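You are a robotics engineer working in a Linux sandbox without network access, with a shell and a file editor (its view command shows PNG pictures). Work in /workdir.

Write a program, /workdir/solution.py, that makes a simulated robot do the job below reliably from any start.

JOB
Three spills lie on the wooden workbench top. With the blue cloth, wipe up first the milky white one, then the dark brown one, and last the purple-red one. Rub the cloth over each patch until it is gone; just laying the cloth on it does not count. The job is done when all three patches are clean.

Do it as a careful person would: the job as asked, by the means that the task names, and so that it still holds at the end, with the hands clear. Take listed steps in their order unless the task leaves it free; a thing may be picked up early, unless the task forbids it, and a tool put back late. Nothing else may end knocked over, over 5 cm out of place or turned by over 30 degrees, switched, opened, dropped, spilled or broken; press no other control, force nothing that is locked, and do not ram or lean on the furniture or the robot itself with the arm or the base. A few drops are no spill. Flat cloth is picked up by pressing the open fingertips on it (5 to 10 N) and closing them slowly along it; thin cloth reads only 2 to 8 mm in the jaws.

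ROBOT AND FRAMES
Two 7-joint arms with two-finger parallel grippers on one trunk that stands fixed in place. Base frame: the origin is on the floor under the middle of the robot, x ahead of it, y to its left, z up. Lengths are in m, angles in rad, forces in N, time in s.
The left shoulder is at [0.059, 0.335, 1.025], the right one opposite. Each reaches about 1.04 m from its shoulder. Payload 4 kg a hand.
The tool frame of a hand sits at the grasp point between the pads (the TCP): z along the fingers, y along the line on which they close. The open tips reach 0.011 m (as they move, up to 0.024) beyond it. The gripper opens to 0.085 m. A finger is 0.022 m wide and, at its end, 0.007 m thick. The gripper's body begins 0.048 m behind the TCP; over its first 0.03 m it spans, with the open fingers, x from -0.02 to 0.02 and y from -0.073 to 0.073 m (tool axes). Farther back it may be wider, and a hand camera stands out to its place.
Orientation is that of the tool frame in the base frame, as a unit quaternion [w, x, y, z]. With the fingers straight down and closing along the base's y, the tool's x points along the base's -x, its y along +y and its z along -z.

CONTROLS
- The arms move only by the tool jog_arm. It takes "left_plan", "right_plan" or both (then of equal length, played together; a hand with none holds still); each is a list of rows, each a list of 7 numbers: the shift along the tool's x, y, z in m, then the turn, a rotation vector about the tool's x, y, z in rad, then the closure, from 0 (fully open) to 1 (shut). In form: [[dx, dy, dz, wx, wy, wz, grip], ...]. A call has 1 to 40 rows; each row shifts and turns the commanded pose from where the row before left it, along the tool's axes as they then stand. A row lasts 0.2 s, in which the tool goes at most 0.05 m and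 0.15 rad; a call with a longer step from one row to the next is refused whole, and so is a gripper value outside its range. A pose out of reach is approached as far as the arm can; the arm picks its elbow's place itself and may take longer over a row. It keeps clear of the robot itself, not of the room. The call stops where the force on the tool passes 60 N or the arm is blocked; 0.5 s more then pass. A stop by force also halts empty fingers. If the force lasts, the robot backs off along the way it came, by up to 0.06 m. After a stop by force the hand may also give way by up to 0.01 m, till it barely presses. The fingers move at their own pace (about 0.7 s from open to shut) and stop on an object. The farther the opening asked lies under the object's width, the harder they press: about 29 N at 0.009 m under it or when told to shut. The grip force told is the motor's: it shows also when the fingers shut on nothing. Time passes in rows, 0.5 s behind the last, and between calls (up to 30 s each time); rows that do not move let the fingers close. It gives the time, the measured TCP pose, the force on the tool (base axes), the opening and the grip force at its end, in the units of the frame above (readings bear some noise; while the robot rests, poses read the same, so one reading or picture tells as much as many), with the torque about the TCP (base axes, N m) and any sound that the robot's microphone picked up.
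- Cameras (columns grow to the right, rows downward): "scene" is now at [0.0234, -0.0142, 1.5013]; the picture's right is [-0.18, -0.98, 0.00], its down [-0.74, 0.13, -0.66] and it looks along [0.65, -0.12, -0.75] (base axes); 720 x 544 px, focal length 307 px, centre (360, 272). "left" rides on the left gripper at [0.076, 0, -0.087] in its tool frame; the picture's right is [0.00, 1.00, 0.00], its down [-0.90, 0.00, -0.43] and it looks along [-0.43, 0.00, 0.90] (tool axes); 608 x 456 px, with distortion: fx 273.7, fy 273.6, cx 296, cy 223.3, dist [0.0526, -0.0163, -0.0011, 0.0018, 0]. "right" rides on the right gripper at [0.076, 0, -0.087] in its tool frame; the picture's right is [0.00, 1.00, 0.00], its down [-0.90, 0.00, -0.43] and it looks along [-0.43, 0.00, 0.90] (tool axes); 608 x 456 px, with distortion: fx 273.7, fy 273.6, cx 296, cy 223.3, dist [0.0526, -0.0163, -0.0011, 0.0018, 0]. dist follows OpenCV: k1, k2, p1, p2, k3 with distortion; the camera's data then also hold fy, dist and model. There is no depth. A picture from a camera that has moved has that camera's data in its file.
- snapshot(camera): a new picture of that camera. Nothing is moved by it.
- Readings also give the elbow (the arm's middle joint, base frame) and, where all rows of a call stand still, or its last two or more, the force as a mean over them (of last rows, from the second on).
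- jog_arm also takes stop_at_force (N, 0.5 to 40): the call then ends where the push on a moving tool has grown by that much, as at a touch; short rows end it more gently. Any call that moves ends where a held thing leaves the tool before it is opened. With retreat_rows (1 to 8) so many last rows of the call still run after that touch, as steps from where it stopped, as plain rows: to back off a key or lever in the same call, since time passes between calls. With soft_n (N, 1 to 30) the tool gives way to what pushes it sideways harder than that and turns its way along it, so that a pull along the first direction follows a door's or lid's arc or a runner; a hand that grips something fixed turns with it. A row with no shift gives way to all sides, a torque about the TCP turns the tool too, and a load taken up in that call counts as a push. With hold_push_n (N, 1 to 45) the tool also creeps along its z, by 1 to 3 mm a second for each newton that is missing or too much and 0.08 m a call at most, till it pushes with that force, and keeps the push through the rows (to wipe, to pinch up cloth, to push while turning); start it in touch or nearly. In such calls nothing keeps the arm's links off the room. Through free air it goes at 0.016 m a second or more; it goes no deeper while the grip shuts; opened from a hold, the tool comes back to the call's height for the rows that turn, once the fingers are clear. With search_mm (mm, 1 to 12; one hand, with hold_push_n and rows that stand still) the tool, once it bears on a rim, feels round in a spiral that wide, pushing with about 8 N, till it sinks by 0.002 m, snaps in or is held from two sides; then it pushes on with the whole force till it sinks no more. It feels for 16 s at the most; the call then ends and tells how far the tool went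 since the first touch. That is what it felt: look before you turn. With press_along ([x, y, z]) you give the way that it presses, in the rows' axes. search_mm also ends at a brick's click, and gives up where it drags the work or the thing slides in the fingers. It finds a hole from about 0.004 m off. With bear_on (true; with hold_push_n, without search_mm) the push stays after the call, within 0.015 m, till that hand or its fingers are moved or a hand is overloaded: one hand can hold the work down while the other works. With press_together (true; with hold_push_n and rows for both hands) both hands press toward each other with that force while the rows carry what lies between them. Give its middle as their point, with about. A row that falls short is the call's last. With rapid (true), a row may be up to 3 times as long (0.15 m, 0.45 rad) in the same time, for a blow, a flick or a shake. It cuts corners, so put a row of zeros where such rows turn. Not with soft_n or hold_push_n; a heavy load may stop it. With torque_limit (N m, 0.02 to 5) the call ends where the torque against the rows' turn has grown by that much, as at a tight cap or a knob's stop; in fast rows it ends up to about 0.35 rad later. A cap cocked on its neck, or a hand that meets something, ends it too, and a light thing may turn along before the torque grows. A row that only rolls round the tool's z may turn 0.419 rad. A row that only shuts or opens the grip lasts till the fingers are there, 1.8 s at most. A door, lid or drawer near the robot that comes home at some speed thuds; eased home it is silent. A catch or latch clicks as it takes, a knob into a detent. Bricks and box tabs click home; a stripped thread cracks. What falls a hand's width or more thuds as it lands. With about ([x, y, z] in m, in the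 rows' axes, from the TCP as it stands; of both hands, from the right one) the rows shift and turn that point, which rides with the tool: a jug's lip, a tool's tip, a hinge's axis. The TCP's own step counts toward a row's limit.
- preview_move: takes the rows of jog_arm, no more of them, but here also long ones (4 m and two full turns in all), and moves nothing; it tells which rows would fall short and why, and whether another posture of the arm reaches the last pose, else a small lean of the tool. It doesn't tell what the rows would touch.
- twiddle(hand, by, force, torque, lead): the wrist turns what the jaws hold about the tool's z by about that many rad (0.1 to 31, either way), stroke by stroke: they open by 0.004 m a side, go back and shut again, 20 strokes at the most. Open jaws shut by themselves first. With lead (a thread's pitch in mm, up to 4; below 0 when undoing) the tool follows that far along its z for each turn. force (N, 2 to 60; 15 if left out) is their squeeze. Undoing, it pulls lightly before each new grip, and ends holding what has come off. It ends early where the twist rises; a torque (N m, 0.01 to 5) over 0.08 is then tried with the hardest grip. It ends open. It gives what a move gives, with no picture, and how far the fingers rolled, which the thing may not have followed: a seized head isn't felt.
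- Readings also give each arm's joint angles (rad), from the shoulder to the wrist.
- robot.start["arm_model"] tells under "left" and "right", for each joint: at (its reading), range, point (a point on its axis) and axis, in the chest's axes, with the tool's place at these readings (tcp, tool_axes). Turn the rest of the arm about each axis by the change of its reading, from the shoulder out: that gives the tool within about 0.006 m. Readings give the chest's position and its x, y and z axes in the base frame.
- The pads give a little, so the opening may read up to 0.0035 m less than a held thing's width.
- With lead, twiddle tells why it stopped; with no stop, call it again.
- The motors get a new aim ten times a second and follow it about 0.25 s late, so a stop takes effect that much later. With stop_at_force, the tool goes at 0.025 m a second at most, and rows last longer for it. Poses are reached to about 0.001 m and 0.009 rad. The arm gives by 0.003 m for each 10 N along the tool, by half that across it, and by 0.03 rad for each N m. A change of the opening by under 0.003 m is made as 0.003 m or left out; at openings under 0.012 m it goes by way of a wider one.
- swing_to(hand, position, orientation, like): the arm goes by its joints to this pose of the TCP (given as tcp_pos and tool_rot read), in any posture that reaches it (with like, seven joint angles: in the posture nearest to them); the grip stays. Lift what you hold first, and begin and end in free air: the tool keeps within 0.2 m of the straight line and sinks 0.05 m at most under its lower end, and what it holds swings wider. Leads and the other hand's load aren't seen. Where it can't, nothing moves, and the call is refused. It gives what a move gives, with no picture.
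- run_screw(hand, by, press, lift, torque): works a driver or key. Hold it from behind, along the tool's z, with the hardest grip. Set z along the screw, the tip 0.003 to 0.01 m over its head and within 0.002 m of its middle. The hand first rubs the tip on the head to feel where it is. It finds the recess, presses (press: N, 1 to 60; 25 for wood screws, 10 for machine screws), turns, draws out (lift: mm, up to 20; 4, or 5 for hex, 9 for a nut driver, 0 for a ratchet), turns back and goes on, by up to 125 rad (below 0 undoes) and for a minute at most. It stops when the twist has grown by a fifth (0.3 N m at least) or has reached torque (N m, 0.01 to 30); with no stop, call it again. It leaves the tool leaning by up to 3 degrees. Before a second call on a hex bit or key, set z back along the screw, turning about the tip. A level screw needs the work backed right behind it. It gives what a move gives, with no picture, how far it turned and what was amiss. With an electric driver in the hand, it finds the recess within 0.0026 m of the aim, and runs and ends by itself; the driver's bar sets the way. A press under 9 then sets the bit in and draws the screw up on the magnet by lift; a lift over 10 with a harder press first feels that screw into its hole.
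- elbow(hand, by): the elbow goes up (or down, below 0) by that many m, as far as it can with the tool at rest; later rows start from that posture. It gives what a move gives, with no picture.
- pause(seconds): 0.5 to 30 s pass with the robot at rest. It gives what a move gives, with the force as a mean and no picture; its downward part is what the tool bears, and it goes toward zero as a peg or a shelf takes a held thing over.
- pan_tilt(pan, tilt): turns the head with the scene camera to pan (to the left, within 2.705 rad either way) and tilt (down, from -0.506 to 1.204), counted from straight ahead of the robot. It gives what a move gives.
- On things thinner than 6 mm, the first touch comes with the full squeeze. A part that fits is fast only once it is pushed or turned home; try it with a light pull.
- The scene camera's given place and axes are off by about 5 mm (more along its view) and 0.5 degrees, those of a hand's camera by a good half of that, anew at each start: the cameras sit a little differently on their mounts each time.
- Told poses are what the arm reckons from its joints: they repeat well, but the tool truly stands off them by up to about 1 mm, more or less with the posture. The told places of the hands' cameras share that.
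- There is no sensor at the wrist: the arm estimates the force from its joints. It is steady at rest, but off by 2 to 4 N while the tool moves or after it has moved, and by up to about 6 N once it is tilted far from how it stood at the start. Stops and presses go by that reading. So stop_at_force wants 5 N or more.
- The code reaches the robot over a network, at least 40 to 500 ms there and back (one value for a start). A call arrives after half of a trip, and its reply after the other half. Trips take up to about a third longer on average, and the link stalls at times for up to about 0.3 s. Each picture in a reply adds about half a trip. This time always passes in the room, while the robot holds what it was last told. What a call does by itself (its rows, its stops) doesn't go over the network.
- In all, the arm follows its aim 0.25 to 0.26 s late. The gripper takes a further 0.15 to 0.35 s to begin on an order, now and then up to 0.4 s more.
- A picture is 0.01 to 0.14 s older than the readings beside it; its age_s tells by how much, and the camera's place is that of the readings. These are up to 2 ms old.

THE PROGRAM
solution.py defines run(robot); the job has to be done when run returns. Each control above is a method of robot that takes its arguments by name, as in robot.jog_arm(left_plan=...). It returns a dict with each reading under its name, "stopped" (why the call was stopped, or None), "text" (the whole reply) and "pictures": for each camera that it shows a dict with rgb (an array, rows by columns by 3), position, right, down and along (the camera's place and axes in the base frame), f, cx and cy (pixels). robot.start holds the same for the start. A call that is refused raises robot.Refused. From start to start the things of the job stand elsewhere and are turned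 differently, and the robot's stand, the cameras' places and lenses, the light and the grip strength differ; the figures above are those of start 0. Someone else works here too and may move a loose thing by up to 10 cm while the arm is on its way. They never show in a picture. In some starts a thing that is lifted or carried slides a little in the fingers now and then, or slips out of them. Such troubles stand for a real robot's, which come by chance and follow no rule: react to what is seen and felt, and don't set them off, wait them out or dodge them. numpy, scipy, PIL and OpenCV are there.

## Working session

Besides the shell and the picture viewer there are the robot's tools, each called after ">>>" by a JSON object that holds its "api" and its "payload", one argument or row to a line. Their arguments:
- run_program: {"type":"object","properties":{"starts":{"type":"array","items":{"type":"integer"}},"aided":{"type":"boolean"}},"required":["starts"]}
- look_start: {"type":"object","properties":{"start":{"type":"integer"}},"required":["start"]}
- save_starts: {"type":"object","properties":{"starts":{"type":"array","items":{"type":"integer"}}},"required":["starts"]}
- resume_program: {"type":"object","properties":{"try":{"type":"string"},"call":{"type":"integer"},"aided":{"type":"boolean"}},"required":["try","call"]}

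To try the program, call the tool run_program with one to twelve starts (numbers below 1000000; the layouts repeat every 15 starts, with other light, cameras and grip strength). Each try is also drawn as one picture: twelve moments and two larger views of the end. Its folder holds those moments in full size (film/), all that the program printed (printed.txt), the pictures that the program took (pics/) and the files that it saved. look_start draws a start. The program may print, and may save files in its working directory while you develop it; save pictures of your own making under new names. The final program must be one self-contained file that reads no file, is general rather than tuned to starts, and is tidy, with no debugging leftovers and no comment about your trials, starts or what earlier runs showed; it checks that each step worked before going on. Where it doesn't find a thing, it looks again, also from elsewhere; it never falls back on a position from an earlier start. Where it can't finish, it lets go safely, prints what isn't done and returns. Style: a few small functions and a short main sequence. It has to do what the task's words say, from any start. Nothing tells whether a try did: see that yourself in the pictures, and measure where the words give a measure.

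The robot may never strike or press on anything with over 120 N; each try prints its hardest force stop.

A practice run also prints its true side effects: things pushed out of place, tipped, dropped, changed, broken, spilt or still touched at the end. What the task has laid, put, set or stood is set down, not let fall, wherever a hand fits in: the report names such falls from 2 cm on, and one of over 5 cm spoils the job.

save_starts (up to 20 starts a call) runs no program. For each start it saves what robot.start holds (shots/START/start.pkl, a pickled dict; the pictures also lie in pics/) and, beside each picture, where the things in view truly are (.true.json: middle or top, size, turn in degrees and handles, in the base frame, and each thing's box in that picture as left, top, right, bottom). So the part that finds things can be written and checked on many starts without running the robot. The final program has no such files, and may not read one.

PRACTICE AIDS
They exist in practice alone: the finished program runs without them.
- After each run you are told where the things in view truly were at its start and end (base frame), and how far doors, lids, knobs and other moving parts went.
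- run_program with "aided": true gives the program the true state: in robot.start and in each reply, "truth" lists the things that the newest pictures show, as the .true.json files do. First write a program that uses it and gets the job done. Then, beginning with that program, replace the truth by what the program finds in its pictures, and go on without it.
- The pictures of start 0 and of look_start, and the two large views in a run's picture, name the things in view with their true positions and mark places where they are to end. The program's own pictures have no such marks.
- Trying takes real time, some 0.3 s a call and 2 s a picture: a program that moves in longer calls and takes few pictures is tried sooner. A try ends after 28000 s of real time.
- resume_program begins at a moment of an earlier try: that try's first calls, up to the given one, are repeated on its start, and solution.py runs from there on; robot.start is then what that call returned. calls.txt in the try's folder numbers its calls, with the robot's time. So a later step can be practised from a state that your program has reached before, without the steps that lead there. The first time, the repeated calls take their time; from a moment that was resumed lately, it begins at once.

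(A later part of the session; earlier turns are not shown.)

View /workdir/dev/o.png

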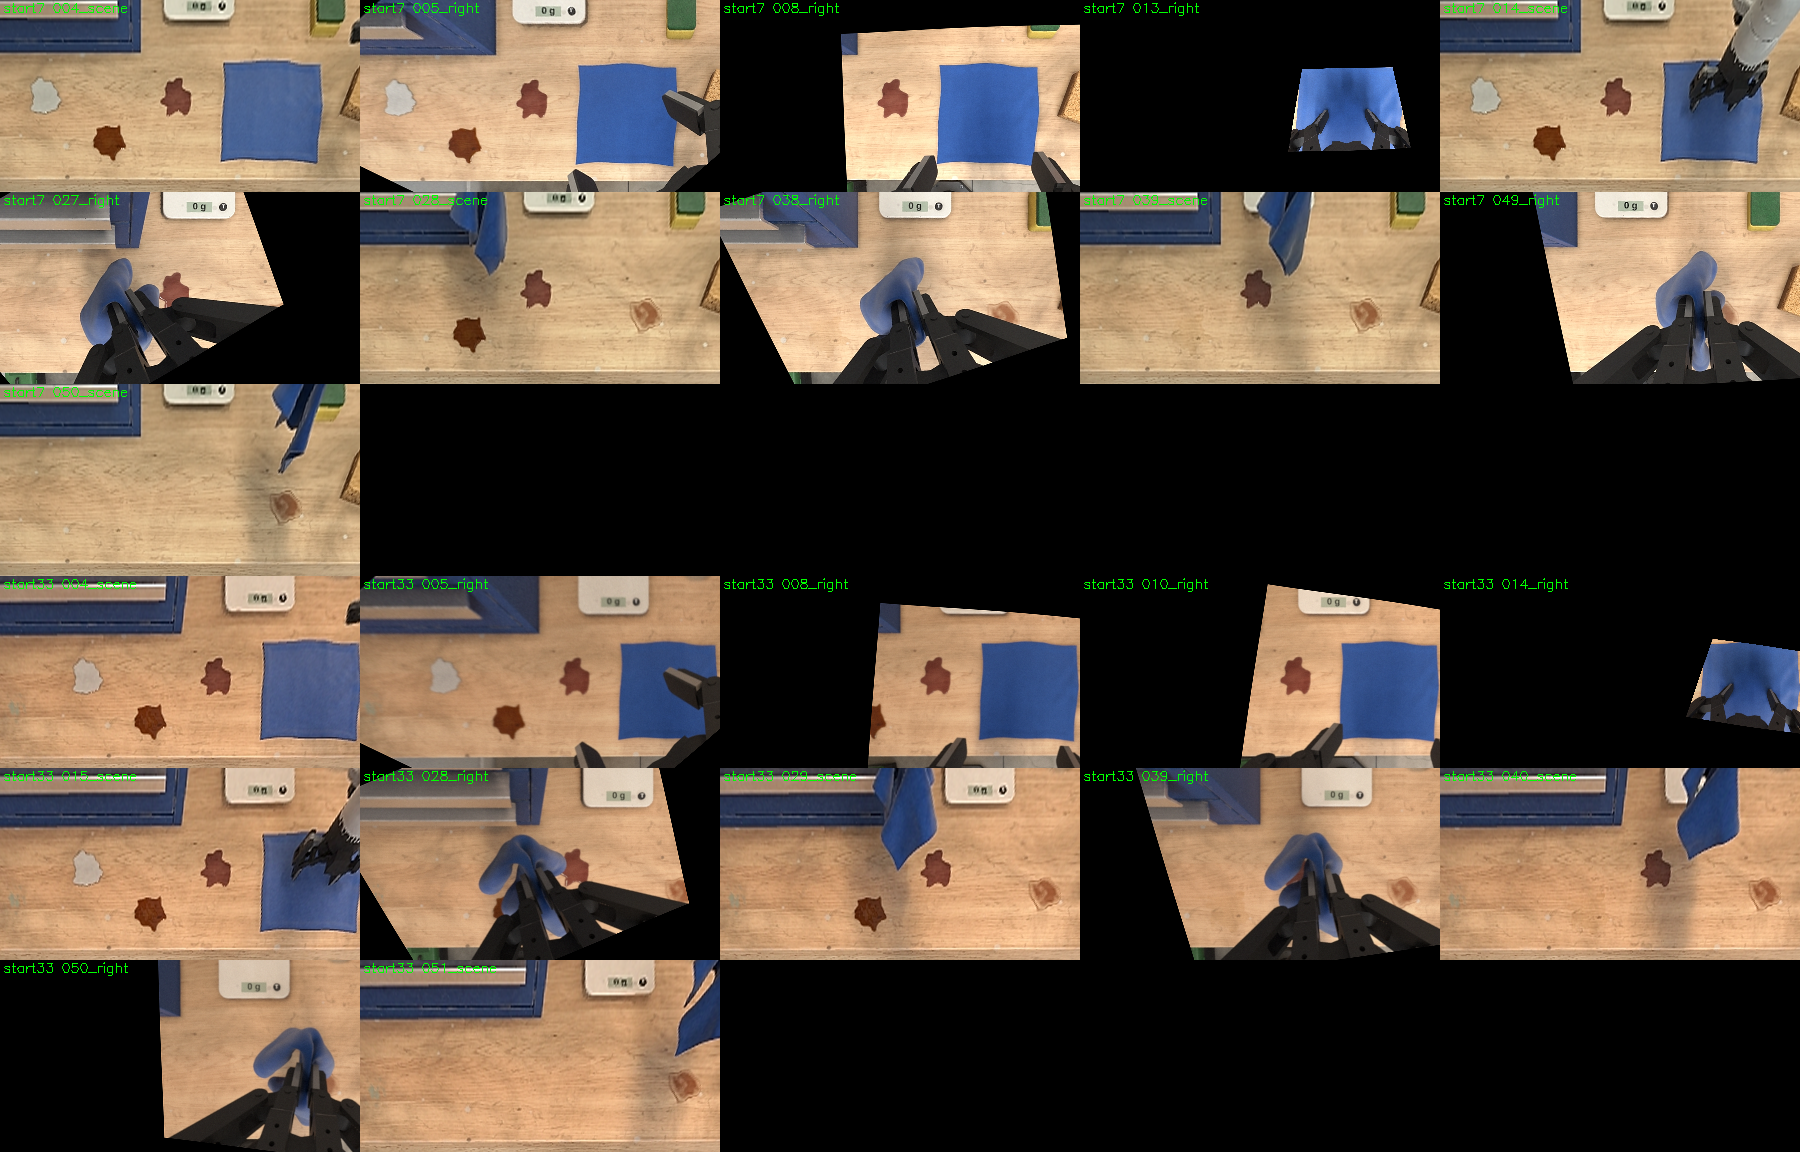

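```bash
cd /workdir && ls && cat dev/main.py
```

```text
dev
pics
runs
shots
solution.py
start0
"""Wipe three spills off the workbench with the blue cloth, in the order asked.

The right hand pinches the cloth up, rubs each patch until its camera sees bare
wood there, and lays the cloth back. The left hand only lends its camera.
"""
from dataclasses import dataclass

import cv2
import numpy as np
from scipy.spatial.transform import Rotation

# Colours are log RGB turned into three tones: lightness, red over blue, green over both.
TO_TONES = np.array([[1, 1, 1], [3, 0, -3], [-1.5, 3, -1.5]], np.float32).T / 3
# In the order of wiping: each spill's tones relative to the wood, and how far they may vary.
SPILLS = {
    "milky white": ((0.15, -0.35, -0.01), (0.15, 0.17, 0.05)),
    "dark brown": ((-1.10, 0.90, 0.00), (0.40, 0.50, 0.17)),
    "purple-red": ((-0.72, 0.31, -0.21), (0.25, 0.25, 0.09)),
}
WOOD_SPREAD = np.array([0.02, 0.004])  # of the two colour tones in bare wood
MAP_X, MAP_Y = (0.40, 1.10), (-0.75, 0.65)  # the part of the bench within reach

# Poses to look from: TCP, heading and lean of the fingers.
LEFT_LOOK = ((0.44, 0.45, 1.16), -0.55, 0.9)
RIGHT_LOOKS = [((0.58, -0.36, 1.13), 0.7, 0.9), ((0.58, -0.05, 1.15), 0.3, 0.6), ((0.60, -0.30, 1.15), -0.1, 0.55)]

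ARM_REACH = 0.695  # shoulder to wrist, with some bend left in the elbow
HAND_LENGTH = 0.31  # wrist to TCP
MAX_LEAN_ON_TOP = 1.0  # beyond this the gripper's body comes too near the top
CLOTH_SPREAD = 0.125  # how far the bunched cloth reaches from the fingertips
LANE = 0.025
PINCH_FORCE, RUB_FORCE = 7, 12
ROUNDS, PICK_UPS = 4, 8


class GaveUp(Exception):
    """The job can't go on."""


class ClothLost(Exception):
    """The cloth has left the fingers."""


# ---------------------------------------------------------------- seeing

def project(picture, points):
    """Pixel columns and rows of base-frame points."""
    offset = points - picture["position"]
    depth = np.maximum(offset @ picture["along"], 1e-3)
    x, y = (np.clip(offset @ picture[axis] / depth, -2, 2) for axis in ("right", "down"))
    k1, k2, p1, p2, k3 = picture.get("dist", np.zeros(5))
    r2 = x * x + y * y
    gain = np.where(r2 < 3, 1 + r2 * (k1 + r2 * (k2 + r2 * k3)), 10)
    u = (x * gain + 2 * p1 * x * y + p2 * (r2 + 2 * x * x)) * picture["f"] + picture["cx"]
    v = (y * gain + 2 * p2 * x * y + p1 * (r2 + 2 * y * y)) * picture.get("fy", picture["f"]) + picture["cy"]
    return u.astype(np.float32), v.astype(np.float32)


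class Grid:
    """Square cells on the bench top; images and masks over them are measured in metres."""

    def __init__(self, height, cell):
        self.height, self.cell = height, cell
        self.xy = np.stack(np.meshgrid(np.arange(*MAP_X, cell), np.arange(*MAP_Y, cell), indexing="ij"), -1)

    def draw(self, picture):
        """The picture as seen from straight above, in tones, and the cells that it covers."""
        u, v = project(picture, np.dstack([self.xy, np.full(self.xy.shape[:2], self.height)]))
        rows, columns = picture["rgb"].shape[:2]
        rgb = cv2.remap(picture["rgb"], u, v, cv2.INTER_LINEAR)
        return np.log(self.blur(rgb, 0.0015) + 8) @ TO_TONES, (u > 1) & (u < columns - 2) & (v > 1) & (v < rows - 2)

    def blur(self, image, sigma):
        return cv2.GaussianBlur(image.astype(np.float32), (0, 0), sigma / self.cell)

    def local_mean(self, image, mask, sigma):
        return self.blur(image * mask[..., None], sigma) / (self.blur(mask, sigma)[..., None] + 1e-9)

    def grow(self, mask, by):
        """The mask widened by that much, or narrowed where it is below zero."""
        outside = ~mask if by > 0 else mask
        beyond = cv2.distanceTransform(outside.astype(np.uint8), cv2.DIST_L2, 5) * self.cell > abs(by)
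        return ~beyond if by > 0 else beyond

    def area(self, mask):
        return mask.sum() * self.cell ** 2

    def middle(self, mask):
        return self.xy[mask].mean(0)

    def blobs(self, mask, least, most):
        """The mask's connected parts with an area in that range, specks and lines left out."""
        solid = self.grow(self.grow(mask, -0.005), 0.005)
        count, labels, stats, _ = cv2.connectedComponentsWithStats(solid.astype(np.uint8))
        return [labels == i for i in range(1, count) if least < stats[i, cv2.CC_STAT_AREA] * self.cell ** 2 < most]

    def nearest(self, mask, point):
        cells = self.xy[mask]
        return cells[np.linalg.norm(cells - point, axis=1).argmin()]


class View:
    """What one picture shows on the bench top: bare wood, blue, and tones relative to the wood."""

    def __init__(self, grid, picture):
        self.tones, self.seen = grid.draw(picture)
        light, warmth = self.tones[..., 0], self.tones[..., 1]
        self.blue = self.seen & (warmth < -0.15) & (light > 3.7)
        warm = self.seen & (warmth > 0.25) & (warmth < 0.9) & (light > 4.4)
        usual = np.median(self.tones[warm], axis=0) if warm.any() else np.inf
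        woody = self.seen & (np.abs(self.tones - usual) < (0.5, 0.17, 0.06)).all(-1)
        self.relative = self.tones - grid.local_mean(self.tones, woody, 0.04)
        self.wood = self.seen & (np.abs(self.relative) < (0.3, 0.13, 0.06)).all(-1) & (grid.blur(woody, 0.04) > 0.02)


@dataclass
class Bench:
    grid: Grid
    spills: dict  # name: mask, in the order of wiping
    cloth: np.ndarray  # mask of the cloth as first seen
    free: np.ndarray  # mask of the top where nothing stands


def bench_height(pictures):
    """The height of the level plane on which the pictures agree best."""
    def agreement(height):
        grid, details = Grid(height, 0.005), []
        for tones, seen in map(grid.draw, pictures):
            detail = grid.local_mean(tones, seen, 0.005) - grid.local_mean(tones, seen, 0.03)
            details.append(np.tanh(detail / 0.2) * seen[..., None])
        return sum((a * b).sum() for i, a in enumerate(details) for b in details[:i])

    rough = max(np.arange(0.65, 1.0, 0.015), key=agreement)
    return max(rough + np.arange(-0.012, 0.013, 0.002), key=agreement)


def wood_round(grid, view, blob):
    """The share of bare wood in a ring round the blob."""
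    return view.wood[grid.grow(blob, 0.02) & ~grid.grow(blob, 0.008)].mean()


def sightings(grid, view):
    """Pairs of name and mask: even patches of a spill's colour, and bright blue sheets, lying on wood."""
    for blob in grid.blobs(view.seen & ~view.wood, 0.001, 0.016):
        core = view.relative[grid.grow(blob, -0.004)]
        if len(core) and core[:, 0].std() < 0.2 and wood_round(grid, view, blob) > 0.6:
            for name, (tones, spread) in SPILLS.items():
                if (np.abs(np.median(core, axis=0) - tones) < spread).all():
                    yield name, blob
    for blob in grid.blobs(view.blue, 0.015, 0.1):
        if np.median(view.relative[blob][:, 0]) > -0.75 and wood_round(grid, view, blob) > 0.4:
            yield "cloth", blob


def read_bench(pictures):
    """The bench as the pictures show it, or None. Only what lies flat is at one place in two views."""
    grid = Grid(bench_height(pictures), 0.002)
    views = [View(grid, picture) for picture in pictures]
    votes = {name: np.zeros(grid.xy.shape[:2]) for name in [*SPILLS, "cloth"]}
    for view in views:
        for name, blob in sightings(grid, view):
            votes[name] += blob
    found = {}
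    for name, count in votes.items():
        agreed = grid.blobs(count >= 2, 0.0008, 0.1)
        if not agreed:
            return None
        found[name] = max(agreed, key=lambda blob: count[blob].mean())
    flat = np.any([*found.values(), votes["cloth"] > 0, *(view.wood for view in views)], axis=0)
    cloth = found.pop("cloth")
    return Bench(grid, found, cloth, grid.grow(grid.grow(flat, 0.015), -0.035))


def cloth_in(bench, picture):
    """Mask of the cloth lying on the free top, or None."""
    blobs = bench.grid.blobs(View(bench.grid, picture).blue & bench.free, 0.004, 0.1)
    return max(blobs, key=np.sum, default=None)


def remnant_in(bench, name, picture):
    """Mask of what is left of the spill (empty when it's gone), or None if its place is hidden."""
    grid, view, patch = bench.grid, View(bench.grid, picture), bench.spills[name]
    place = grid.grow(patch, 0.03) & bench.free
    dark_grey = (view.relative[..., 0] < -0.7) & (view.tones[..., 1] < 0.25)
    hidden = grid.grow(~view.seen | view.blue | dark_grey, 0.012)
    if hidden[grid.grow(patch, 0.01)].mean() > 0.02:
        return None
    wood = grid.local_mean(view.tones, view.wood & bench.free & ~hidden & ~grid.grow(patch, 0.015), 0.035)
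    tint = np.array(SPILLS[name][0][1:]) / WOOD_SPREAD
    stain = grid.blur(view.tones - wood, 0.003)[..., 1:] / WOOD_SPREAD @ (tint / np.linalg.norm(tint))
    return np.any([np.zeros_like(patch), *grid.blobs((stain > 3.5) & place & ~hidden, 0.0002, 1)], axis=0)


# ---------------------------------------------------------------- moving

def facing(heading, lean, roll=0.0):
    """Fingers down, then leant forward along the heading; without roll the camera is on top."""
    return Rotation.from_euler("ZYX", [heading, -lean, np.pi]) * Rotation.from_euler("z", roll)


def rows_along(poses, grip, step=0.045):
    """jog_arm rows that lead from the first pose through the others."""
    rows = []
    for (start, turn), (end, end_turn) in zip(poses, poses[1:]):
        shift, twist = np.subtract(end, start), (turn.inv() * end_turn).as_rotvec()
        count = int(max(np.linalg.norm(shift) / step, np.linalg.norm(twist) / 0.14)) + 1
        for _ in range(count):
            rows.append(np.r_[turn.inv().apply(shift / count), twist / count, grip].tolist())
            turn = turn * Rotation.from_rotvec(twist / count)
    return rows


class Hand:
    """The right hand, with the robot's latest readings."""

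    def __init__(self, robot):
        self.robot, self.readings = robot, robot.start
        self.shoulder = np.add(robot.start["chest position"], robot.start["arm_model"]["right"]["point"][1])
        self.holding = False
        self.carry_height = None  # of the TCP, for the hanging cloth to clear the top

    def pose(self, side="right"):
        w, x, y, z = self.readings[side + "_tool_rot"]
        return np.array(self.readings[side + "_tcp_pos"]), Rotation.from_quat([x, y, z, w])

    def has_cloth(self):
        return self.readings["right_gripper_width"] > 0.0015

    def picture(self, camera="right"):
        return self.robot.snapshot(camera=camera)["pictures"][camera]

    def aimed(self, xy, z, lean):
        """A pose there that heads away from the shoulder and leans that much, or more if the reach needs it."""
        dx, dy = np.subtract(xy, self.shoulder[:2])
        while lean < 1.5 and ARM_REACH < np.hypot(np.hypot(dx, dy) - HAND_LENGTH * np.sin(lean),
                                                  z + HAND_LENGTH * np.cos(lean) - self.shoulder[2]):
            lean += 0.02
        return np.r_[xy, z], facing(np.arctan2(dy, dx), lean)

    def play(self, rows, **options):
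        """Run the rows; tells why they were stopped, if they were."""
        for first in range(0, len(rows), 40):
            self.readings = self.robot.jog_arm(right_plan=rows[first:first + 40], **options)
            if self.holding and not self.has_cloth():
                self.holding = False
                raise ClothLost
            if self.readings["stopped"]:
                break
        return self.readings["stopped"]

    def follow(self, poses, step=0.045, **options):
        return self.play(rows_along([self.pose(), *poses], float(self.holding), step), **options)

    def move(self, *poses):
        """Go through free air, and see that the hand got there."""
        for way in (poses, poses[-1:]):
            stopped = self.follow(way)
            if stopped:
                break
            if np.linalg.norm(self.pose()[0] - poses[-1][0]) < 0.02:
                return
        raise GaveUp(f"the hand didn't get to {np.round(poses[-1][0], 2)}: {stopped or 'out of reach'}")

    def rise(self, z):
        place, turn = self.pose()
        if place[2] < z - 0.01:
            self.move((place + (0, 0, 0.02), turn), self.aimed(place[:2], z, np.arccos(-turn.as_matrix()[2, 2])))

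    def touch_down(self, top):
        place, turn = self.pose()
        if not self.follow([(np.r_[place[:2], top - 0.005], turn)], 0.004, stop_at_force=6):
            raise GaveUp("the bench top wasn't felt where it was seen")

    def pressing(self, force):
        """jog_arm options to bear straight down with that force."""
        return {"hold_push_n": force, "press_along": self.pose()[1].inv().apply([0, 0, -1]).tolist()}

    def set_grip(self, grips, **options):
        self.play([[0, 0, 0, 0, 0, 0, float(grip)] for grip in grips], **options)


# ---------------------------------------------------------------- the job

def clear_the_view(hand):
    """Take both hands aside, rolled over so that their cameras are on top, and face the bench."""
    plans = {}
    for side, (place, heading, lean), roll in (("left", LEFT_LOOK, np.pi / 2), ("right", RIGHT_LOOKS[0], -np.pi / 2)):
        start = hand.pose(side)
        half_way = ((start[0] + place) / 2, facing(heading / 3, lean / 3, roll))
        plans[side + "_plan"] = rows_along([start, half_way, (place, facing(heading, lean))], 0)
    count = max(map(len, plans.values()))
    hand.robot.jog_arm(**{name: rows + [[0] * 7] * (count - len(rows)) for name, rows in plans.items()})
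    hand.readings = hand.robot.pan_tilt(pan=0.0, tilt=0.72)


def look_around(hand):
    """Yield pictures of all cameras, with the right hand at another place each time."""
    for place, heading, lean in RIGHT_LOOKS:
        if np.linalg.norm(hand.pose()[0] - place) > 0.02:
            hand.move((place, facing(heading, lean)))
        yield [hand.picture(camera) for camera in ("scene", "right", "left")]


def survey(hand):
    clear_the_view(hand)
    for pictures in look_around(hand):
        bench = read_bench(pictures)
        if bench:
            return bench
    raise GaveUp("the cloth and the three spills weren't all found")


def search_cloth(hand, bench):
    hand.rise(bench.grid.height + 0.24)
    for pictures in look_around(hand):
        for picture in pictures:
            cloth = cloth_in(bench, picture)
            if cloth is not None:
                return cloth
    raise GaveUp("the cloth isn't on the bench top")


def thick_of(grid, cloth):
    """The spot with the most cloth round it."""
    return grid.xy[cloth][grid.blur(cloth, 0.05)[cloth].argmax()]


def pick_up(hand, bench, cloth):
    """Pinch the cloth up by its middle; cloth is where it was last seen. Gives the pinch pose, or None."""
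    grid, top = bench.grid, bench.grid.height
    for _ in range(3):
        spot = thick_of(grid, cloth)
        hand.move(hand.aimed(spot - (0.08, 0), top + 0.22, 0.45))
        cloth = cloth_in(bench, hand.picture())
        if cloth is None:
            return None
        if np.linalg.norm(thick_of(grid, cloth) - spot) < 0.04:
            break
    spread_out = grid.area(cloth) > 0.8 * grid.area(bench.cloth)
    place, turn = hand.aimed(thick_of(grid, cloth), top + 0.05, 0.26 if spread_out else 0.7)
    hand.move((place + (0, 0, 0.04), turn), (place, turn))
    hand.touch_down(top)
    if spread_out and any(grid.area(View(grid, hand.picture(camera)).wood & grid.grow(cloth, -0.025)) > 0.001
                          for camera in ("right", "scene")):
        return None  # it was moved meanwhile
    hand.set_grip([0] * 3 + list(np.linspace(0, 1, 14)[1:]) + [1] * 2, **hand.pressing(PINCH_FORCE))
    hand.holding = hand.has_cloth()
    if not hand.holding:
        return None
    hand.carry_height = top + (0.23 if spread_out else 0.30)
    return place, turn


def strokes(bench, patch, waiting):
    """Fingertip points that cross the patch lane by lane, both ways, clear of things and of the waiting spills."""
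    grid = bench.grid
    allowed = grid.grow(bench.free, -0.03)
    for spill in waiting:
        allowed &= ~grid.grow(spill, CLOTH_SPREAD)
    middle = grid.middle(patch)
    half = np.maximum(np.ptp(grid.xy[patch], axis=0) / 2 + 0.01, 0.04)
    away = np.sign(middle - grid.middle(waiting[0])) if waiting else np.ones(2)
    points = []
    for along in (1, 0):
        across = 1 - along
        width = half[across] - LANE / 2
        for lane in np.linspace(width, -width, int(np.ceil(2 * width / LANE)) + 1):
            ends = np.zeros((2, 2))
            ends[:, along], ends[:, across] = (half[along], -half[along]), lane
            points += list(ends if len(points) % 4 == 0 else ends[::-1])
    return [grid.nearest(allowed, middle + away * point) for point in points], away


def rub(hand, bench, patch, waiting):
    """Lay the cloth down so that it trails away from the waiting spills, rub the patch and lift it again."""
    top = bench.grid.height
    points, away = strokes(bench, patch, waiting)
    farthest = max(points, key=lambda point: np.linalg.norm(point - hand.shoulder[:2]))
    turn = hand.aimed(farthest, top + 0.035, 0.8)[1]
    if -turn.as_matrix()[2, 2] < np.cos(MAX_LEAN_ON_TOP + 0.05):
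        raise GaveUp("a spill is out of reach")
    tips = turn.apply([0, 0, 0.018])[:2]
    beside = bench.grid.middle(patch) + (-0.02, 0.11 * away[1])
    hand.move(hand.aimed(beside, hand.carry_height, 0.8), hand.aimed(beside, hand.carry_height - 0.07, 0.8),
              (np.r_[points[0] - tips, top + 0.06], turn))
    hand.touch_down(top)
    place, turn = hand.pose()
    hand.follow([(np.r_[point - tips, place[2]], turn) for point in points[1:]], 0.025, **hand.pressing(RUB_FORCE))
    hand.rise(hand.carry_height)


def inspect(hand, bench, name):
    """Hold the cloth aside, over the bench, and look at what is left of the spill."""
    grid = bench.grid
    x = np.mean([grid.middle(patch)[0] for patch in bench.spills.values()])
    for aside in (-0.22, -0.30, 0.20):
        hand.move(hand.aimed((x, grid.middle(bench.spills[name])[1] + aside), hand.carry_height, 0.6))
        remnant = remnant_in(bench, name, hand.picture())
        if remnant is not None:
            return remnant
    return bench.spills[name]


def lay_down(hand, bench, home):
    """Set the cloth down where it was taken from and draw the open hand back."""
    place, turn = home
    hand.rise(hand.carry_height)
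    hand.move(hand.aimed(place[:2], hand.carry_height, 0.45), (place + (0, 0, 0.015), turn))
    hand.touch_down(bench.grid.height)
    hand.holding = False
    hand.set_grip([0.7, 0.35, 0, 0])
    hand.rise(bench.grid.height + 0.24)


class Job:
    def __init__(self, robot):
        self.hand, self.bench, self.home = Hand(robot), None, None
        self.left_to_do, self.pick_ups = list(SPILLS), 0

    def take_cloth(self):
        hand = self.hand
        while not hand.holding:
            self.pick_ups += 1
            if self.pick_ups > PICK_UPS:
                raise GaveUp("the cloth doesn't stay in the fingers")
            cloth = self.bench.cloth if self.pick_ups == 1 else search_cloth(hand, self.bench)
            pose = pick_up(hand, self.bench, cloth)
            self.home = self.home or pose
        hand.rise(hand.carry_height)

    def wipe(self, name):
        bench, rounds = self.bench, 0
        waiting = [bench.spills[other] for other in list(SPILLS)[list(SPILLS).index(name) + 1:]]
        patch = bench.spills[name]
        while patch.any() and rounds < ROUNDS:
            try:
                self.take_cloth()
                rub(self.hand, bench, patch, waiting)
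                rounds += 1
                patch = inspect(self.hand, bench, name)
            except ClothLost:
                print("The cloth slipped out; picking it up again.")
        if not patch.any():
            self.left_to_do.remove(name)


def run(robot):
    job = Job(robot)
    try:
        job.bench = survey(job.hand)
        for name in SPILLS:
            job.wipe(name)
        lay_down(job.hand, job.bench, job.home)
    except GaveUp as reason:
        print("Gave up:", reason)
    print("left:", job.left_to_do)
```

```bash
cd /workdir && cat dev/dbg.py && ls runs && cat dev/kin.py && cat dev/t3.py dev/t2.py dev/enh.py dev/sheet.py
```

```text
# ---- development wrapper
class Logged:
    def __init__(s,r): s._r=r; s.start=r.start; s.Refused=r.Refused; s.log=open('log.txt','w')
    def __getattr__(s,n):
        def f(**k):
            r=getattr(s._r,n)(**k)
            ex=[l[:150] for l in r['text'].split('\n') if not l.startswith(('left_','right_','t:','chest','head pan')) and 'allow a turn' not in l]
            if n=='snapshot':
                t=[t for t in r.get('truth',[]) or [] if 'cloth' in t['name']]
                print('   snap',k['camera'],*[(x['centre'],x.get('own_corners')) for x in t],file=s.log)
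            else:
                print(r['t'],n,len(k.get('right_plan',[])),[a for a in k if 'plan' not in a],r['right_tcp_pos'],'F',r['right_ft_force'],'w',r['right_gripper_width'],'q',r['right_joint angles'],ex,file=s.log)
            s.log.flush()
            return r
        return f
_run=run; _inspect=inspect
def inspect(hand,bench,name):
    m=_inspect(hand,bench,name)
    print(name,'remnant cm2 %.1f'%(bench.grid.area(m)*1e4),'t',hand.readings['t'])
    hand.picture('scene')
    return m
def run(robot): _run(Logged(robot))
002_start5
003_start0
004_start0
005_start0
006_start0
007_start13
007_start2
007_start21
007_start23
007_start24
007_start25
007_start26
007_start27
007_start29
007_start33
007_start6
007_start7
008_start0
008_start29
008_start33
008_start7
import numpy as np, pickle
from scipy.spatial.transform import Rotation as Rot
from scipy.optimize import least_squares
d=pickle.load(open('/workdir/shots/0/start.pkl','rb'))
M=d['arm_model']; C=np.array(d['chest position'])
def fk(h,q):
    m=M[h]; R=np.eye(3); t=np.zeros(3); pts=[]
    for a,p,ax,qq in zip(m['at'],m['point'],m['axis'],q):
        p=np.array(p); ax=np.array(ax)/np.linalg.norm(ax)
        pts.append(R@p+t+C)
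        r=Rot.from_rotvec(ax*(qq-a)).as_matrix()
        t=t+R@(p-r@p); R=R@r
    return R@np.array(m['tcp'])+t+C, R@np.array(m['tool_axes']).T, pts
def ik(h,p,R,q0):
    lo,hi=np.array(M[h]['range']).T
    def f(q):
        a,b,_=fk(h,q)
        return np.r_[(a-p),0.3*Rot.from_matrix(b.T@R).as_rotvec(),1e-3*(q-q0)]
    s=least_squares(f,np.clip(q0,lo+1e-3,hi-1e-3),bounds=(lo,hi))
    return s.x,np.linalg.norm(s.fun[:6])
def tool(az,tilt,roll):
    # fingers lean outward along az by tilt; roll 0: camera toward robot
    R0=np.array([[-1,0,0],[0,1,0],[0,0,-1.]]).T
    return Rot.from_euler('z',az).as_matrix()@Rot.from_euler('y',-tilt).as_matrix()@R0@Rot.from_euler('z',roll).as_matrix()
if __name__=='__main__':
    np.set_printoptions(precision=2,suppress=True)
    q0=np.array(M['right']['at']); q0[6]-=np.pi
    for name,p in dict(cloth=(0.792,-0.422),white=(0.86,0.21),whitec=(0.82,0.185),brown=(0.712,0.03),purple=(0.82,-0.135)).items():
        az=np.arctan2(p[1]+0.335,p[0]-0.06)
        for tilt in (0,10,20,30,40,50,55,60):
            q,e=ik('right',np.array([*p,0.90]),tool(az,np.radians(tilt),np.pi),q0)
            print(name,tilt,q,round(e,4))
import sys; sys.path.insert(0,'dev')
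from t2 import ld
from main import *
import glob,json,time
from kin import tool
np.set_printoptions(precision=3,suppress=True,linewidth=200)
print(np.abs(facing(0.3,0.5,0.4).as_matrix()-tool(0.3,0.5,np.pi+0.4)).max())
for s in [2, 6, 7, 13, 21, 23, 24, 25, 26, 27, 29, 33]:
    c=np.array(json.load(open(f'shots/{s%15}/pics/000_scene.true.json'))['things'][0]['centre'][:2])
    fs=[f for f in sorted(glob.glob(f'runs/007_start{s}/pics/*.png')) if '000_' not in f]
    P=[ld(f) for f in fs]
    t=time.time(); b=read_bench(P[:3]); t=time.time()-t
    g=b.grid
    lt=[round(float(np.median(View(g,p).relative[b.cloth&View(g,p).seen][:,0])),2) for p in P[:3]]
    print(s,'%.3f %.1fs'%(g.height,t),g.middle(b.cloth)-c,[(g.middle(m)-c,round(g.area(m)*1e4)) for m in b.spills.values()],thick_of(g,cloth_in(b,P[4]))-c,lt)
im=np.zeros(b.free.shape+(3,),'u1'); im[b.free]=120; im[b.cloth]=(255,0,0)
ms=list(b.spills.values())
for i,m in enumerate(ms):
    im[m]=(0,0,255)
im=cv2.resize(im,None,fx=2,fy=2,interpolation=cv2.INTER_NEAREST)
for i,m in enumerate(ms):
    pts,_=strokes(b,m,ms[i+1:])
    q=np.array([[(p[1]-MAP_Y[0])*1000,(p[0]-MAP_X[0])*1000] for p in pts]).astype('i4')
    cv2.polylines(im,[q],False,(0,255,0)); cv2.circle(im,tuple(map(int,q[0])),4,(255,255,255))
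cv2.imwrite('dev/o.png',im[::-1,::-1])
import sys; sys.path.insert(0,'dev')
from geo import load
from vis import *
import glob,json
np.set_printoptions(precision=2,suppress=True,linewidth=200)
def ld(f):
    p=load(f)
    for k in('position','right','down','along'): p[k]=np.array(p[k])
    return p
if __name__=='__main__':
  C={};O={}
  for s in [2, 6, 7, 13, 21, 23, 24, 25, 26, 27, 29, 33]:
    c=np.array(json.load(open(f'shots/{s%15}/pics/000_scene.true.json'))['things'][0]['centre'][:2])
    fs=[f for f in sorted(glob.glob(f'runs/007_start{s}/pics/*.png')) if '000_' not in f]
    for i,f in enumerate(fs):
        top=Map(ld(f),0.881,WORK_MIDDLE,WORK_HALF,0.004); wood,_=wood_of(top)
        rel=top.log-np.median(top.log[wood],0); T=top.log@TO_TONES
        cl=(np.abs(top.xy-c).max(-1)<0.10)&top.seen
        bl=top.seen&(T[...,1]<-0.2)&(np.abs(top.xy-c).max(-1)>0.15)&(top.rgb[...,2]>50)
        C.setdefault(i,[]).append(np.r_[np.percentile(rel[cl][:,2],[5,50]),np.percentile(T[cl][:,1],[50,95])])
        if bl.sum()>50: O.setdefault(i,[]).append(np.r_[np.percentile(rel[bl][:,2],[50,90,98]),np.percentile(T[bl][:,1],[50])])
  for i in C:
    print('cloth',i,np.min(C[i],0),np.max(C[i],0))
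    if i in O: print('  other',i,np.min(O[i],0),np.max(O[i],0))
  for f,c in [('runs/005_start0/pics/029_left.png',(0.81,0.26)),('runs/005_start0/pics/032_right.png',(0.86,0.17)),('runs/004_start0/pics/016_right.png',(0.8,-0.37))]:
    top=Map(ld(f),0.881,c,(0.2,0.2),0.004); wood,_=wood_of(top)
    rel=top.log-np.median(top.log[wood],0); T=top.log@TO_TONES
    bl=top.seen&(T[...,1]<-0.2)&(top.xy[...,0]<0.92)&(top.rgb[...,2]>50)
    print(f,np.percentile(rel[bl][:,2],[5,25,50,75]))
  r='runs/006_start0/pics/'
  W=(0.83,0.19);B=(0.721,0.03);P=(0.827,-0.137)
  for f,c in [('041_right',W),('052_right',W),('054_right',B),('062_right',B),('070_right',B),('080_right',P),('088_right',P)]:
    top=Map(ld(r+f+'.png'),0.881,c,(0.13,0.13)); wood,_=wood_of(top)
    d=np.linalg.norm(top.xy-c,axis=-1)
    rel=top.blur((top.log-top.mean_over(top.log,wood&(d>0.06),0.035))@TO_TONES,0.005)
    z=rel[d<0.055]
    print(f,'R-B',np.percentile(z[:,1]*100,[1,5,25,50,75,95,99]),'G',np.percentile(z[:,2]*100,[1,5,25,50,75,95,99]))
import sys; sys.path.insert(0,'dev')
from geo import *
def crop(f,c,h=0.11):
    p=load(f); o=ortho(p,x0=c[0]-h,x1=c[0]+h,y0=c[1]-h,y1=c[1]+h)[:int(2000*h),:int(2000*h)]
    L=np.log(cv2.GaussianBlur(o.astype('f4'),(0,0),1.5)+3)
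    a=L[...,0]-L[...,2]; b=L[...,1]-(L[...,0]+L[...,2])/2; l=L.mean(-1)
    g=lambda x,s: np.repeat(np.clip(128+(x-np.median(x))*s,0,255).astype('u1')[...,None],3,-1)
    return np.vstack([o,g(l,600),g(a,900),g(b,2000)])
if __name__=='__main__':
    r='runs/006_start0/pics/'
    W=(0.83,0.195);B=(0.722,0.035);P=(0.825,-0.135)
    o=[crop(r+f+'.png',c) for f,c in [('041_right',W),('052_right',W),('054_right',B),('062_right',B),('070_right',B),('080_right',P),('088_right',P)]]
    cv2.imwrite('dev/o.png',np.hstack(o)[:,:,::-1])
import sys; sys.path.insert(0,'dev')
from geo import *
import glob,os
# sheet.py rundir... : top views of every scene/right picture after the survey
rows=[]
for d in sys.argv[1:]:
    fs=[f for f in sorted(glob.glob(d+'/pics/*.png')) if '000_' not in f and 'left' not in f]
    ims=[]
    for f in fs:
        o=ortho(load(f),x0=0.5,x1=0.98,y0=-0.55,y1=0.35,res=0.0025)[:192,:360].copy()
        cv2.putText(o,d.split('_')[-1]+' '+os.path.basename(f)[:-4],(3,12),0,.45,(0,255,0),1); ims.append(o)
    while len(ims)%5: ims.append(np.zeros_like(ims[0]))
    rows+=[np.hstack(ims[i:i+5]) for i in range(0,len(ims),5)]
cv2.imwrite('dev/o.png',np.vstack(rows)[:,:,::-1])
```

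```bash
cd /workdir && cat runs/008_start0/log.txt | cut -c1-260; cat runs/008_start0/printed.txt; echo; cat runs/008_start7/log.txt | cut -c1-260
```

```text
4.9 jog_arm 21 [] [0.5799, -0.3608, 1.1297] F [0.5, 2.6, 1.0] w 0.0852 q [-0.712, 0.23, -0.25, 1.716, -0.93, 1.021, 1.623] []
6.1 pan_tilt 0 ['pan', 'tilt'] [0.5799, -0.3607, 1.1299] F [0.5, 2.7, 1.0] w 0.0852 q [-0.712, 0.229, -0.25, 1.716, -0.93, 1.021, 1.623] []
   snap scene ([0.792, -0.372, 0.883], [[0.669, -0.246, 0.883], [0.665, -0.485, 0.883], [0.906, -0.492, 0.883], [0.911, -0.253, 0.883]])
   snap right ([0.792, -0.372, 0.883], [[0.669, -0.246, 0.883], [0.665, -0.485, 0.883], [0.906, -0.492, 0.883], [0.911, -0.253, 0.883]])
   snap left ([0.792, -0.372, 0.883], [[0.669, -0.246, 0.883], [0.665, -0.485, 0.883], [0.906, -0.492, 0.883], [0.911, -0.253, 0.883]])
9.3 jog_arm 7 [] [0.7219, -0.3754, 1.0977] F [-1.4, 2.1, 0.2] w 0.0852 q [0.169, 0.55, 0.466, 1.084, -0.323, 1.114, 0.195] []
   snap right ([0.792, -0.372, 0.883], [[0.669, -0.246, 0.883], [0.665, -0.485, 0.883], [0.906, -0.492, 0.883], [0.911, -0.253, 0.883]])
11.2 jog_arm 5 [] [0.7959, -0.3762, 0.9261] F [1.1, 0.3, 0.0] w 0.0852 q [0.061, 0.977, 0.4, 0.735, -0.372, 1.22, 0.157] []
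13.8 jog_arm 14 ['stop_at_force'] [0.7957, -0.3753, 0.8969] F [-0.2, 1.5, 2.9] w 0.0852 q [0.066, 0.993, 0.389, 0.796, -0.374, 1.143, 0.169] ["stopped in row 10 (right hand): the force on the tool changed by as much as was asked; the commanded pose now lies on
   snap right ([0.792, -0.372, 0.883], [[0.669, -0.246, 0.883], [0.665, -0.485, 0.883], [0.906, -0.492, 0.883], [0.911, -0.253, 0.883]])
   snap scene ([0.792, -0.372, 0.883], [[0.669, -0.246, 0.883], [0.665, -0.485, 0.883], [0.906, -0.492, 0.883], [0.911, -0.253, 0.883]])
19.9 jog_arm 18 ['hold_push_n', 'press_along'] [0.7969, -0.3758, 0.9093] F [-0.2, -0.2, 7.1] w 0.0077 q [0.063, 0.983, 0.387, 0.78, -0.37, 1.162, 0.166] []
21.6 jog_arm 5 [] [0.797, -0.3763, 1.1018] F [-1.1, 0.8, 0.5] w 0.0077 q [0.065, 0.752, 0.393, 0.698, -0.33, 1.255, 0.138] []
Gave up: a spill is out of reach
left: ['milky white', 'dark brown', 'purple-red']

5.0 jog_arm 21 [] [0.58, -0.3604, 1.1304] F [0.9, 1.8, 2.0] w 0.0851 q [-0.716, 0.229, -0.257, 1.714, -0.927, 1.018, 1.616] []
6.4 pan_tilt 0 ['pan', 'tilt'] [0.5801, -0.3602, 1.1306] F [1.0, 1.8, 2.1] w 0.0851 q [-0.716, 0.229, -0.257, 1.714, -0.927, 1.018, 1.616] []
   snap scene ([0.692, -0.322, 0.883], [[0.569, -0.196, 0.883], [0.565, -0.435, 0.883], [0.806, -0.442, 0.883], [0.811, -0.203, 0.883]])
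   snap right ([0.692, -0.322, 0.883], [[0.569, -0.196, 0.883], [0.565, -0.435, 0.883], [0.806, -0.442, 0.883], [0.811, -0.203, 0.883]])
   snap left ([0.692, -0.322, 0.883], [[0.569, -0.196, 0.883], [0.565, -0.435, 0.883], [0.806, -0.442, 0.883], [0.811, -0.203, 0.883]])
11.8 jog_arm 6 [] [0.614, -0.3138, 1.104] F [-0.4, -0.7, 2.8] w 0.0851 q [0.246, 0.262, 0.297, 1.473, -0.124, 0.97, 0.108] []
   snap right ([0.692, -0.322, 0.883], [[0.569, -0.196, 0.883], [0.565, -0.435, 0.883], [0.806, -0.442, 0.883], [0.811, -0.203, 0.883]])
14.6 jog_arm 5 [] [0.6962, -0.3188, 0.9334] F [-0.9, 0.7, 0.3] w 0.0851 q [0.147, 0.686, 0.25, 1.283, -0.215, 0.935, 0.157] []
17.9 jog_arm 14 ['stop_at_force'] [0.6967, -0.3184, 0.8967] F [0.8, -0.5, 3.4] w 0.0851 q [0.141, 0.724, 0.234, 1.335, -0.223, 0.843, 0.168] ["stopped in row 12 (right hand): the force on the tool changed by as much as was asked; the commanded pose now lies on
   snap right ([0.692, -0.322, 0.883], [[0.57, -0.197, 0.883], [0.565, -0.435, 0.883], [0.806, -0.442, 0.883], [0.811, -0.203, 0.883]])
   snap scene ([0.692, -0.322, 0.883], [[0.57, -0.197, 0.883], [0.565, -0.435, 0.883], [0.806, -0.442, 0.883], [0.811, -0.203, 0.883]])
29.5 jog_arm 18 ['hold_push_n', 'press_along'] [0.6969, -0.319, 0.9089] F [-0.3, 0.3, 7.0] w 0.0079 q [0.138, 0.709, 0.232, 1.325, -0.223, 0.864, 0.166] []
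31.7 jog_arm 6 [] [0.6977, -0.3189, 1.1082] F [-0.8, 0.8, 1.0] w 0.0076 q [0.119, 0.625, 0.255, 0.824, -0.173, 1.447, 0.098] []
36.8 jog_arm 20 [] [0.762, 0.2805, 0.9434] F [1.7, 0.3, 3.5] w 0.0073 q [0.728, 1.101, 0.04, 0.787, -0.093, 0.278, 0.059] []
40.2 jog_arm 17 ['stop_at_force'] [0.7635, 0.2804, 0.9158] F [0.3, 2.2, 4.8] w 0.0073 q [0.721, 1.133, 0.026, 0.82, -0.091, 0.201, 0.068] ["stopped in row 12 (right hand): the force on the tool changed by as much as was asked; the commanded pose now lies on th
49.1 jog_arm 40 ['hold_push_n', 'press_along'] [0.7057, 0.2309, 0.911] F [-4.4, 1.9, 14.0] w 0.0073 q [0.688, 0.958, -0.04, 1.251, -0.086, -0.061, 0.115] []
51.7 jog_arm 8 ['hold_push_n', 'press_along'] [0.682, 0.2224, 0.9114] F [1.9, 0.9, 11.5] w 0.0073 q [0.731, 0.911, 0.002, 1.363, -0.115, -0.131, 0.106] []
53.9 jog_arm 6 [] [0.68, 0.2259, 1.1027] F [-0.7, 3.3, 0.2] w 0.0073 q [0.757, 0.698, 0.063, 1.094, -0.11, 0.382, 0.084] []
55.8 jog_arm 5 [] [0.6944, 0.0236, 1.1136] F [1.6, 1.0, 2.4] w 0.0073 q [0.55, 0.59, 0.108, 1.005, -0.115, 0.941, 0.08] []
   snap right ([0.7, 0.029, 1.041], [[0.68, 0.016, 0.956], [0.705, -0.012, 0.959], [0.744, 0.066, 0.978], [0.707, 0.057, 0.978]])
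   snap scene ([0.7, 0.033, 1.041], [[0.678, 0.027, 0.956], [0.706, 0.006, 0.958], [0.745, 0.076, 0.98], [0.708, 0.064, 0.979]])
60.3 jog_arm 10 [] [0.5725, 0.1264, 0.944] F [0.5, 2.1, 0.8] w 0.0073 q [0.897, 0.595, 0.192, 1.73, -0.051, 0.031, -0.093] []
63.0 jog_arm 17 ['stop_at_force'] [0.5726, 0.1268, 0.9203] F [-0.5, 0.9, 5.3] w 0.0073 q [0.892, 0.635, 0.185, 1.752, -0.054, -0.031, -0.094] ["stopped in row 9 (right hand): the force on the tool changed by as much as was asked; the commanded pose now lies on
71.9 jog_arm 40 ['hold_push_n', 'press_along'] [0.6642, 0.0698, 0.9153] F [0.8, 5.2, 9.7] w 0.0073 q [0.489, 0.712, -0.108, 1.623, 0.106, -0.002, -0.01] []
75.3 jog_arm 12 ['hold_push_n', 'press_along'] [0.6589, 0.0651, 0.9152] F [-2.8, 2.6, 11.7] w 0.0073 q [0.489, 0.7, -0.106, 1.641, 0.12, 0.003, -0.024] []
77.2 jog_arm 5 [] [0.6599, 0.0643, 1.1069] F [0.9, 2.8, 2.6] w 0.0073 q [0.513, 0.478, -0.103, 1.339, 0.096, 0.532, -0.063] []
79.1 jog_arm 5 [] [0.6938, -0.1347, 1.1144] F [-1.3, 2.3, 3.0] w 0.0073 q [0.258, 0.435, -0.052, 1.253, 0.016, 0.855, 0.007] []
   snap right ([0.7, -0.124, 1.042], [[0.675, -0.13, 0.952], [0.671, -0.137, 0.953], [0.755, -0.1, 0.98], [0.72, -0.101, 0.979]])
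   snap scene ([0.702, -0.126, 1.041], [[0.683, -0.14, 0.951], [0.681, -0.148, 0.951], [0.758, -0.1, 0.981], [0.722, -0.101, 0.978]])
83.9 jog_arm 9 [] [0.7616, -0.0406, 0.9444] F [0.0, -0.4, 2.5] w 0.0073 q [0.401, 0.724, 0.007, 1.456, 0.094, 0.161, -0.106] []
87.2 jog_arm 17 ['stop_at_force'] [0.762, -0.0411, 0.9112] F [3.2, 2.2, 6.0] w 0.0073 q [0.407, 0.773, 0.019, 1.492, 0.093, 0.07, -0.11] ["stopped in row 12 (right hand): the force on the tool changed by as much as was asked; the commanded pose now lies on the
96.1 jog_arm 40 ['hold_push_n', 'press_along'] [0.661, -0.0928, 0.9086] F [1.1, 7.2, 11.6] w 0.0076 q [0.377, 0.593, 0.007, 1.922, 0.033, -0.194, -0.031] []
99.3 jog_arm 11 ['hold_push_n', 'press_along'] [0.6633, -0.1218, 0.9086] F [4.7, 1.3, 13.3] w 0.0073 q [0.274, 0.585, -0.054, 1.948, 0.058, -0.213, 0.003] []
101.4 jog_arm 6 [] [0.6625, -0.1206, 1.1051] F [1.1, 1.8, 1.4] w 0.0073 q [0.258, 0.293, -0.087, 1.627, 0.031, 0.424, -0.012] []
103.4 jog_arm 5 [] [0.694, -0.3034, 1.1148] F [-0.7, 0.8, 1.8] w 0.0073 q [0.049, 0.36, 0.019, 1.367, -0.019, 0.812, 0.021] []
   snap right ([0.703, -0.301, 1.041], [[0.678, -0.312, 0.95], [0.676, -0.318, 0.95], [0.77, -0.29, 0.984], [0.732, -0.281, 0.979]])
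   snap scene ([0.702, -0.299, 1.041], [[0.674, -0.303, 0.95], [0.671, -0.309, 0.95], [0.77, -0.288, 0.984], [0.731, -0.28, 0.98]])
107.7 jog_arm 6 [] [0.696, -0.3206, 0.949] F [-0.2, 0.7, 2.3] w 0.0073 q [0.03, 0.665, 0.03, 1.257, -0.023, 0.956, 0.031] []
110.7 jog_arm 18 ['stop_at_force'] [0.6975, -0.3207, 0.9219] F [0.3, -0.5, 4.4] w 0.0073 q [0.03, 0.695, 0.03, 1.293, -0.023, 0.89, 0.031] ["stopped in row 10 (right hand): the force on the tool changed by as much as was asked; the commanded pose now lies on t
114.4 jog_arm 4 [] [0.6962, -0.3212, 0.9198] F [1.3, -0.3, 1.4] w 0.0848 q [0.028, 0.698, 0.03, 1.292, -0.023, 0.895, 0.033] []
116.5 jog_arm 6 [] [0.6952, -0.322, 1.1238] F [-0.6, 0.0, 0.3] w 0.0851 q [0.021, 0.623, 0.035, 0.766, -0.03, 1.492, 0.024] []
```

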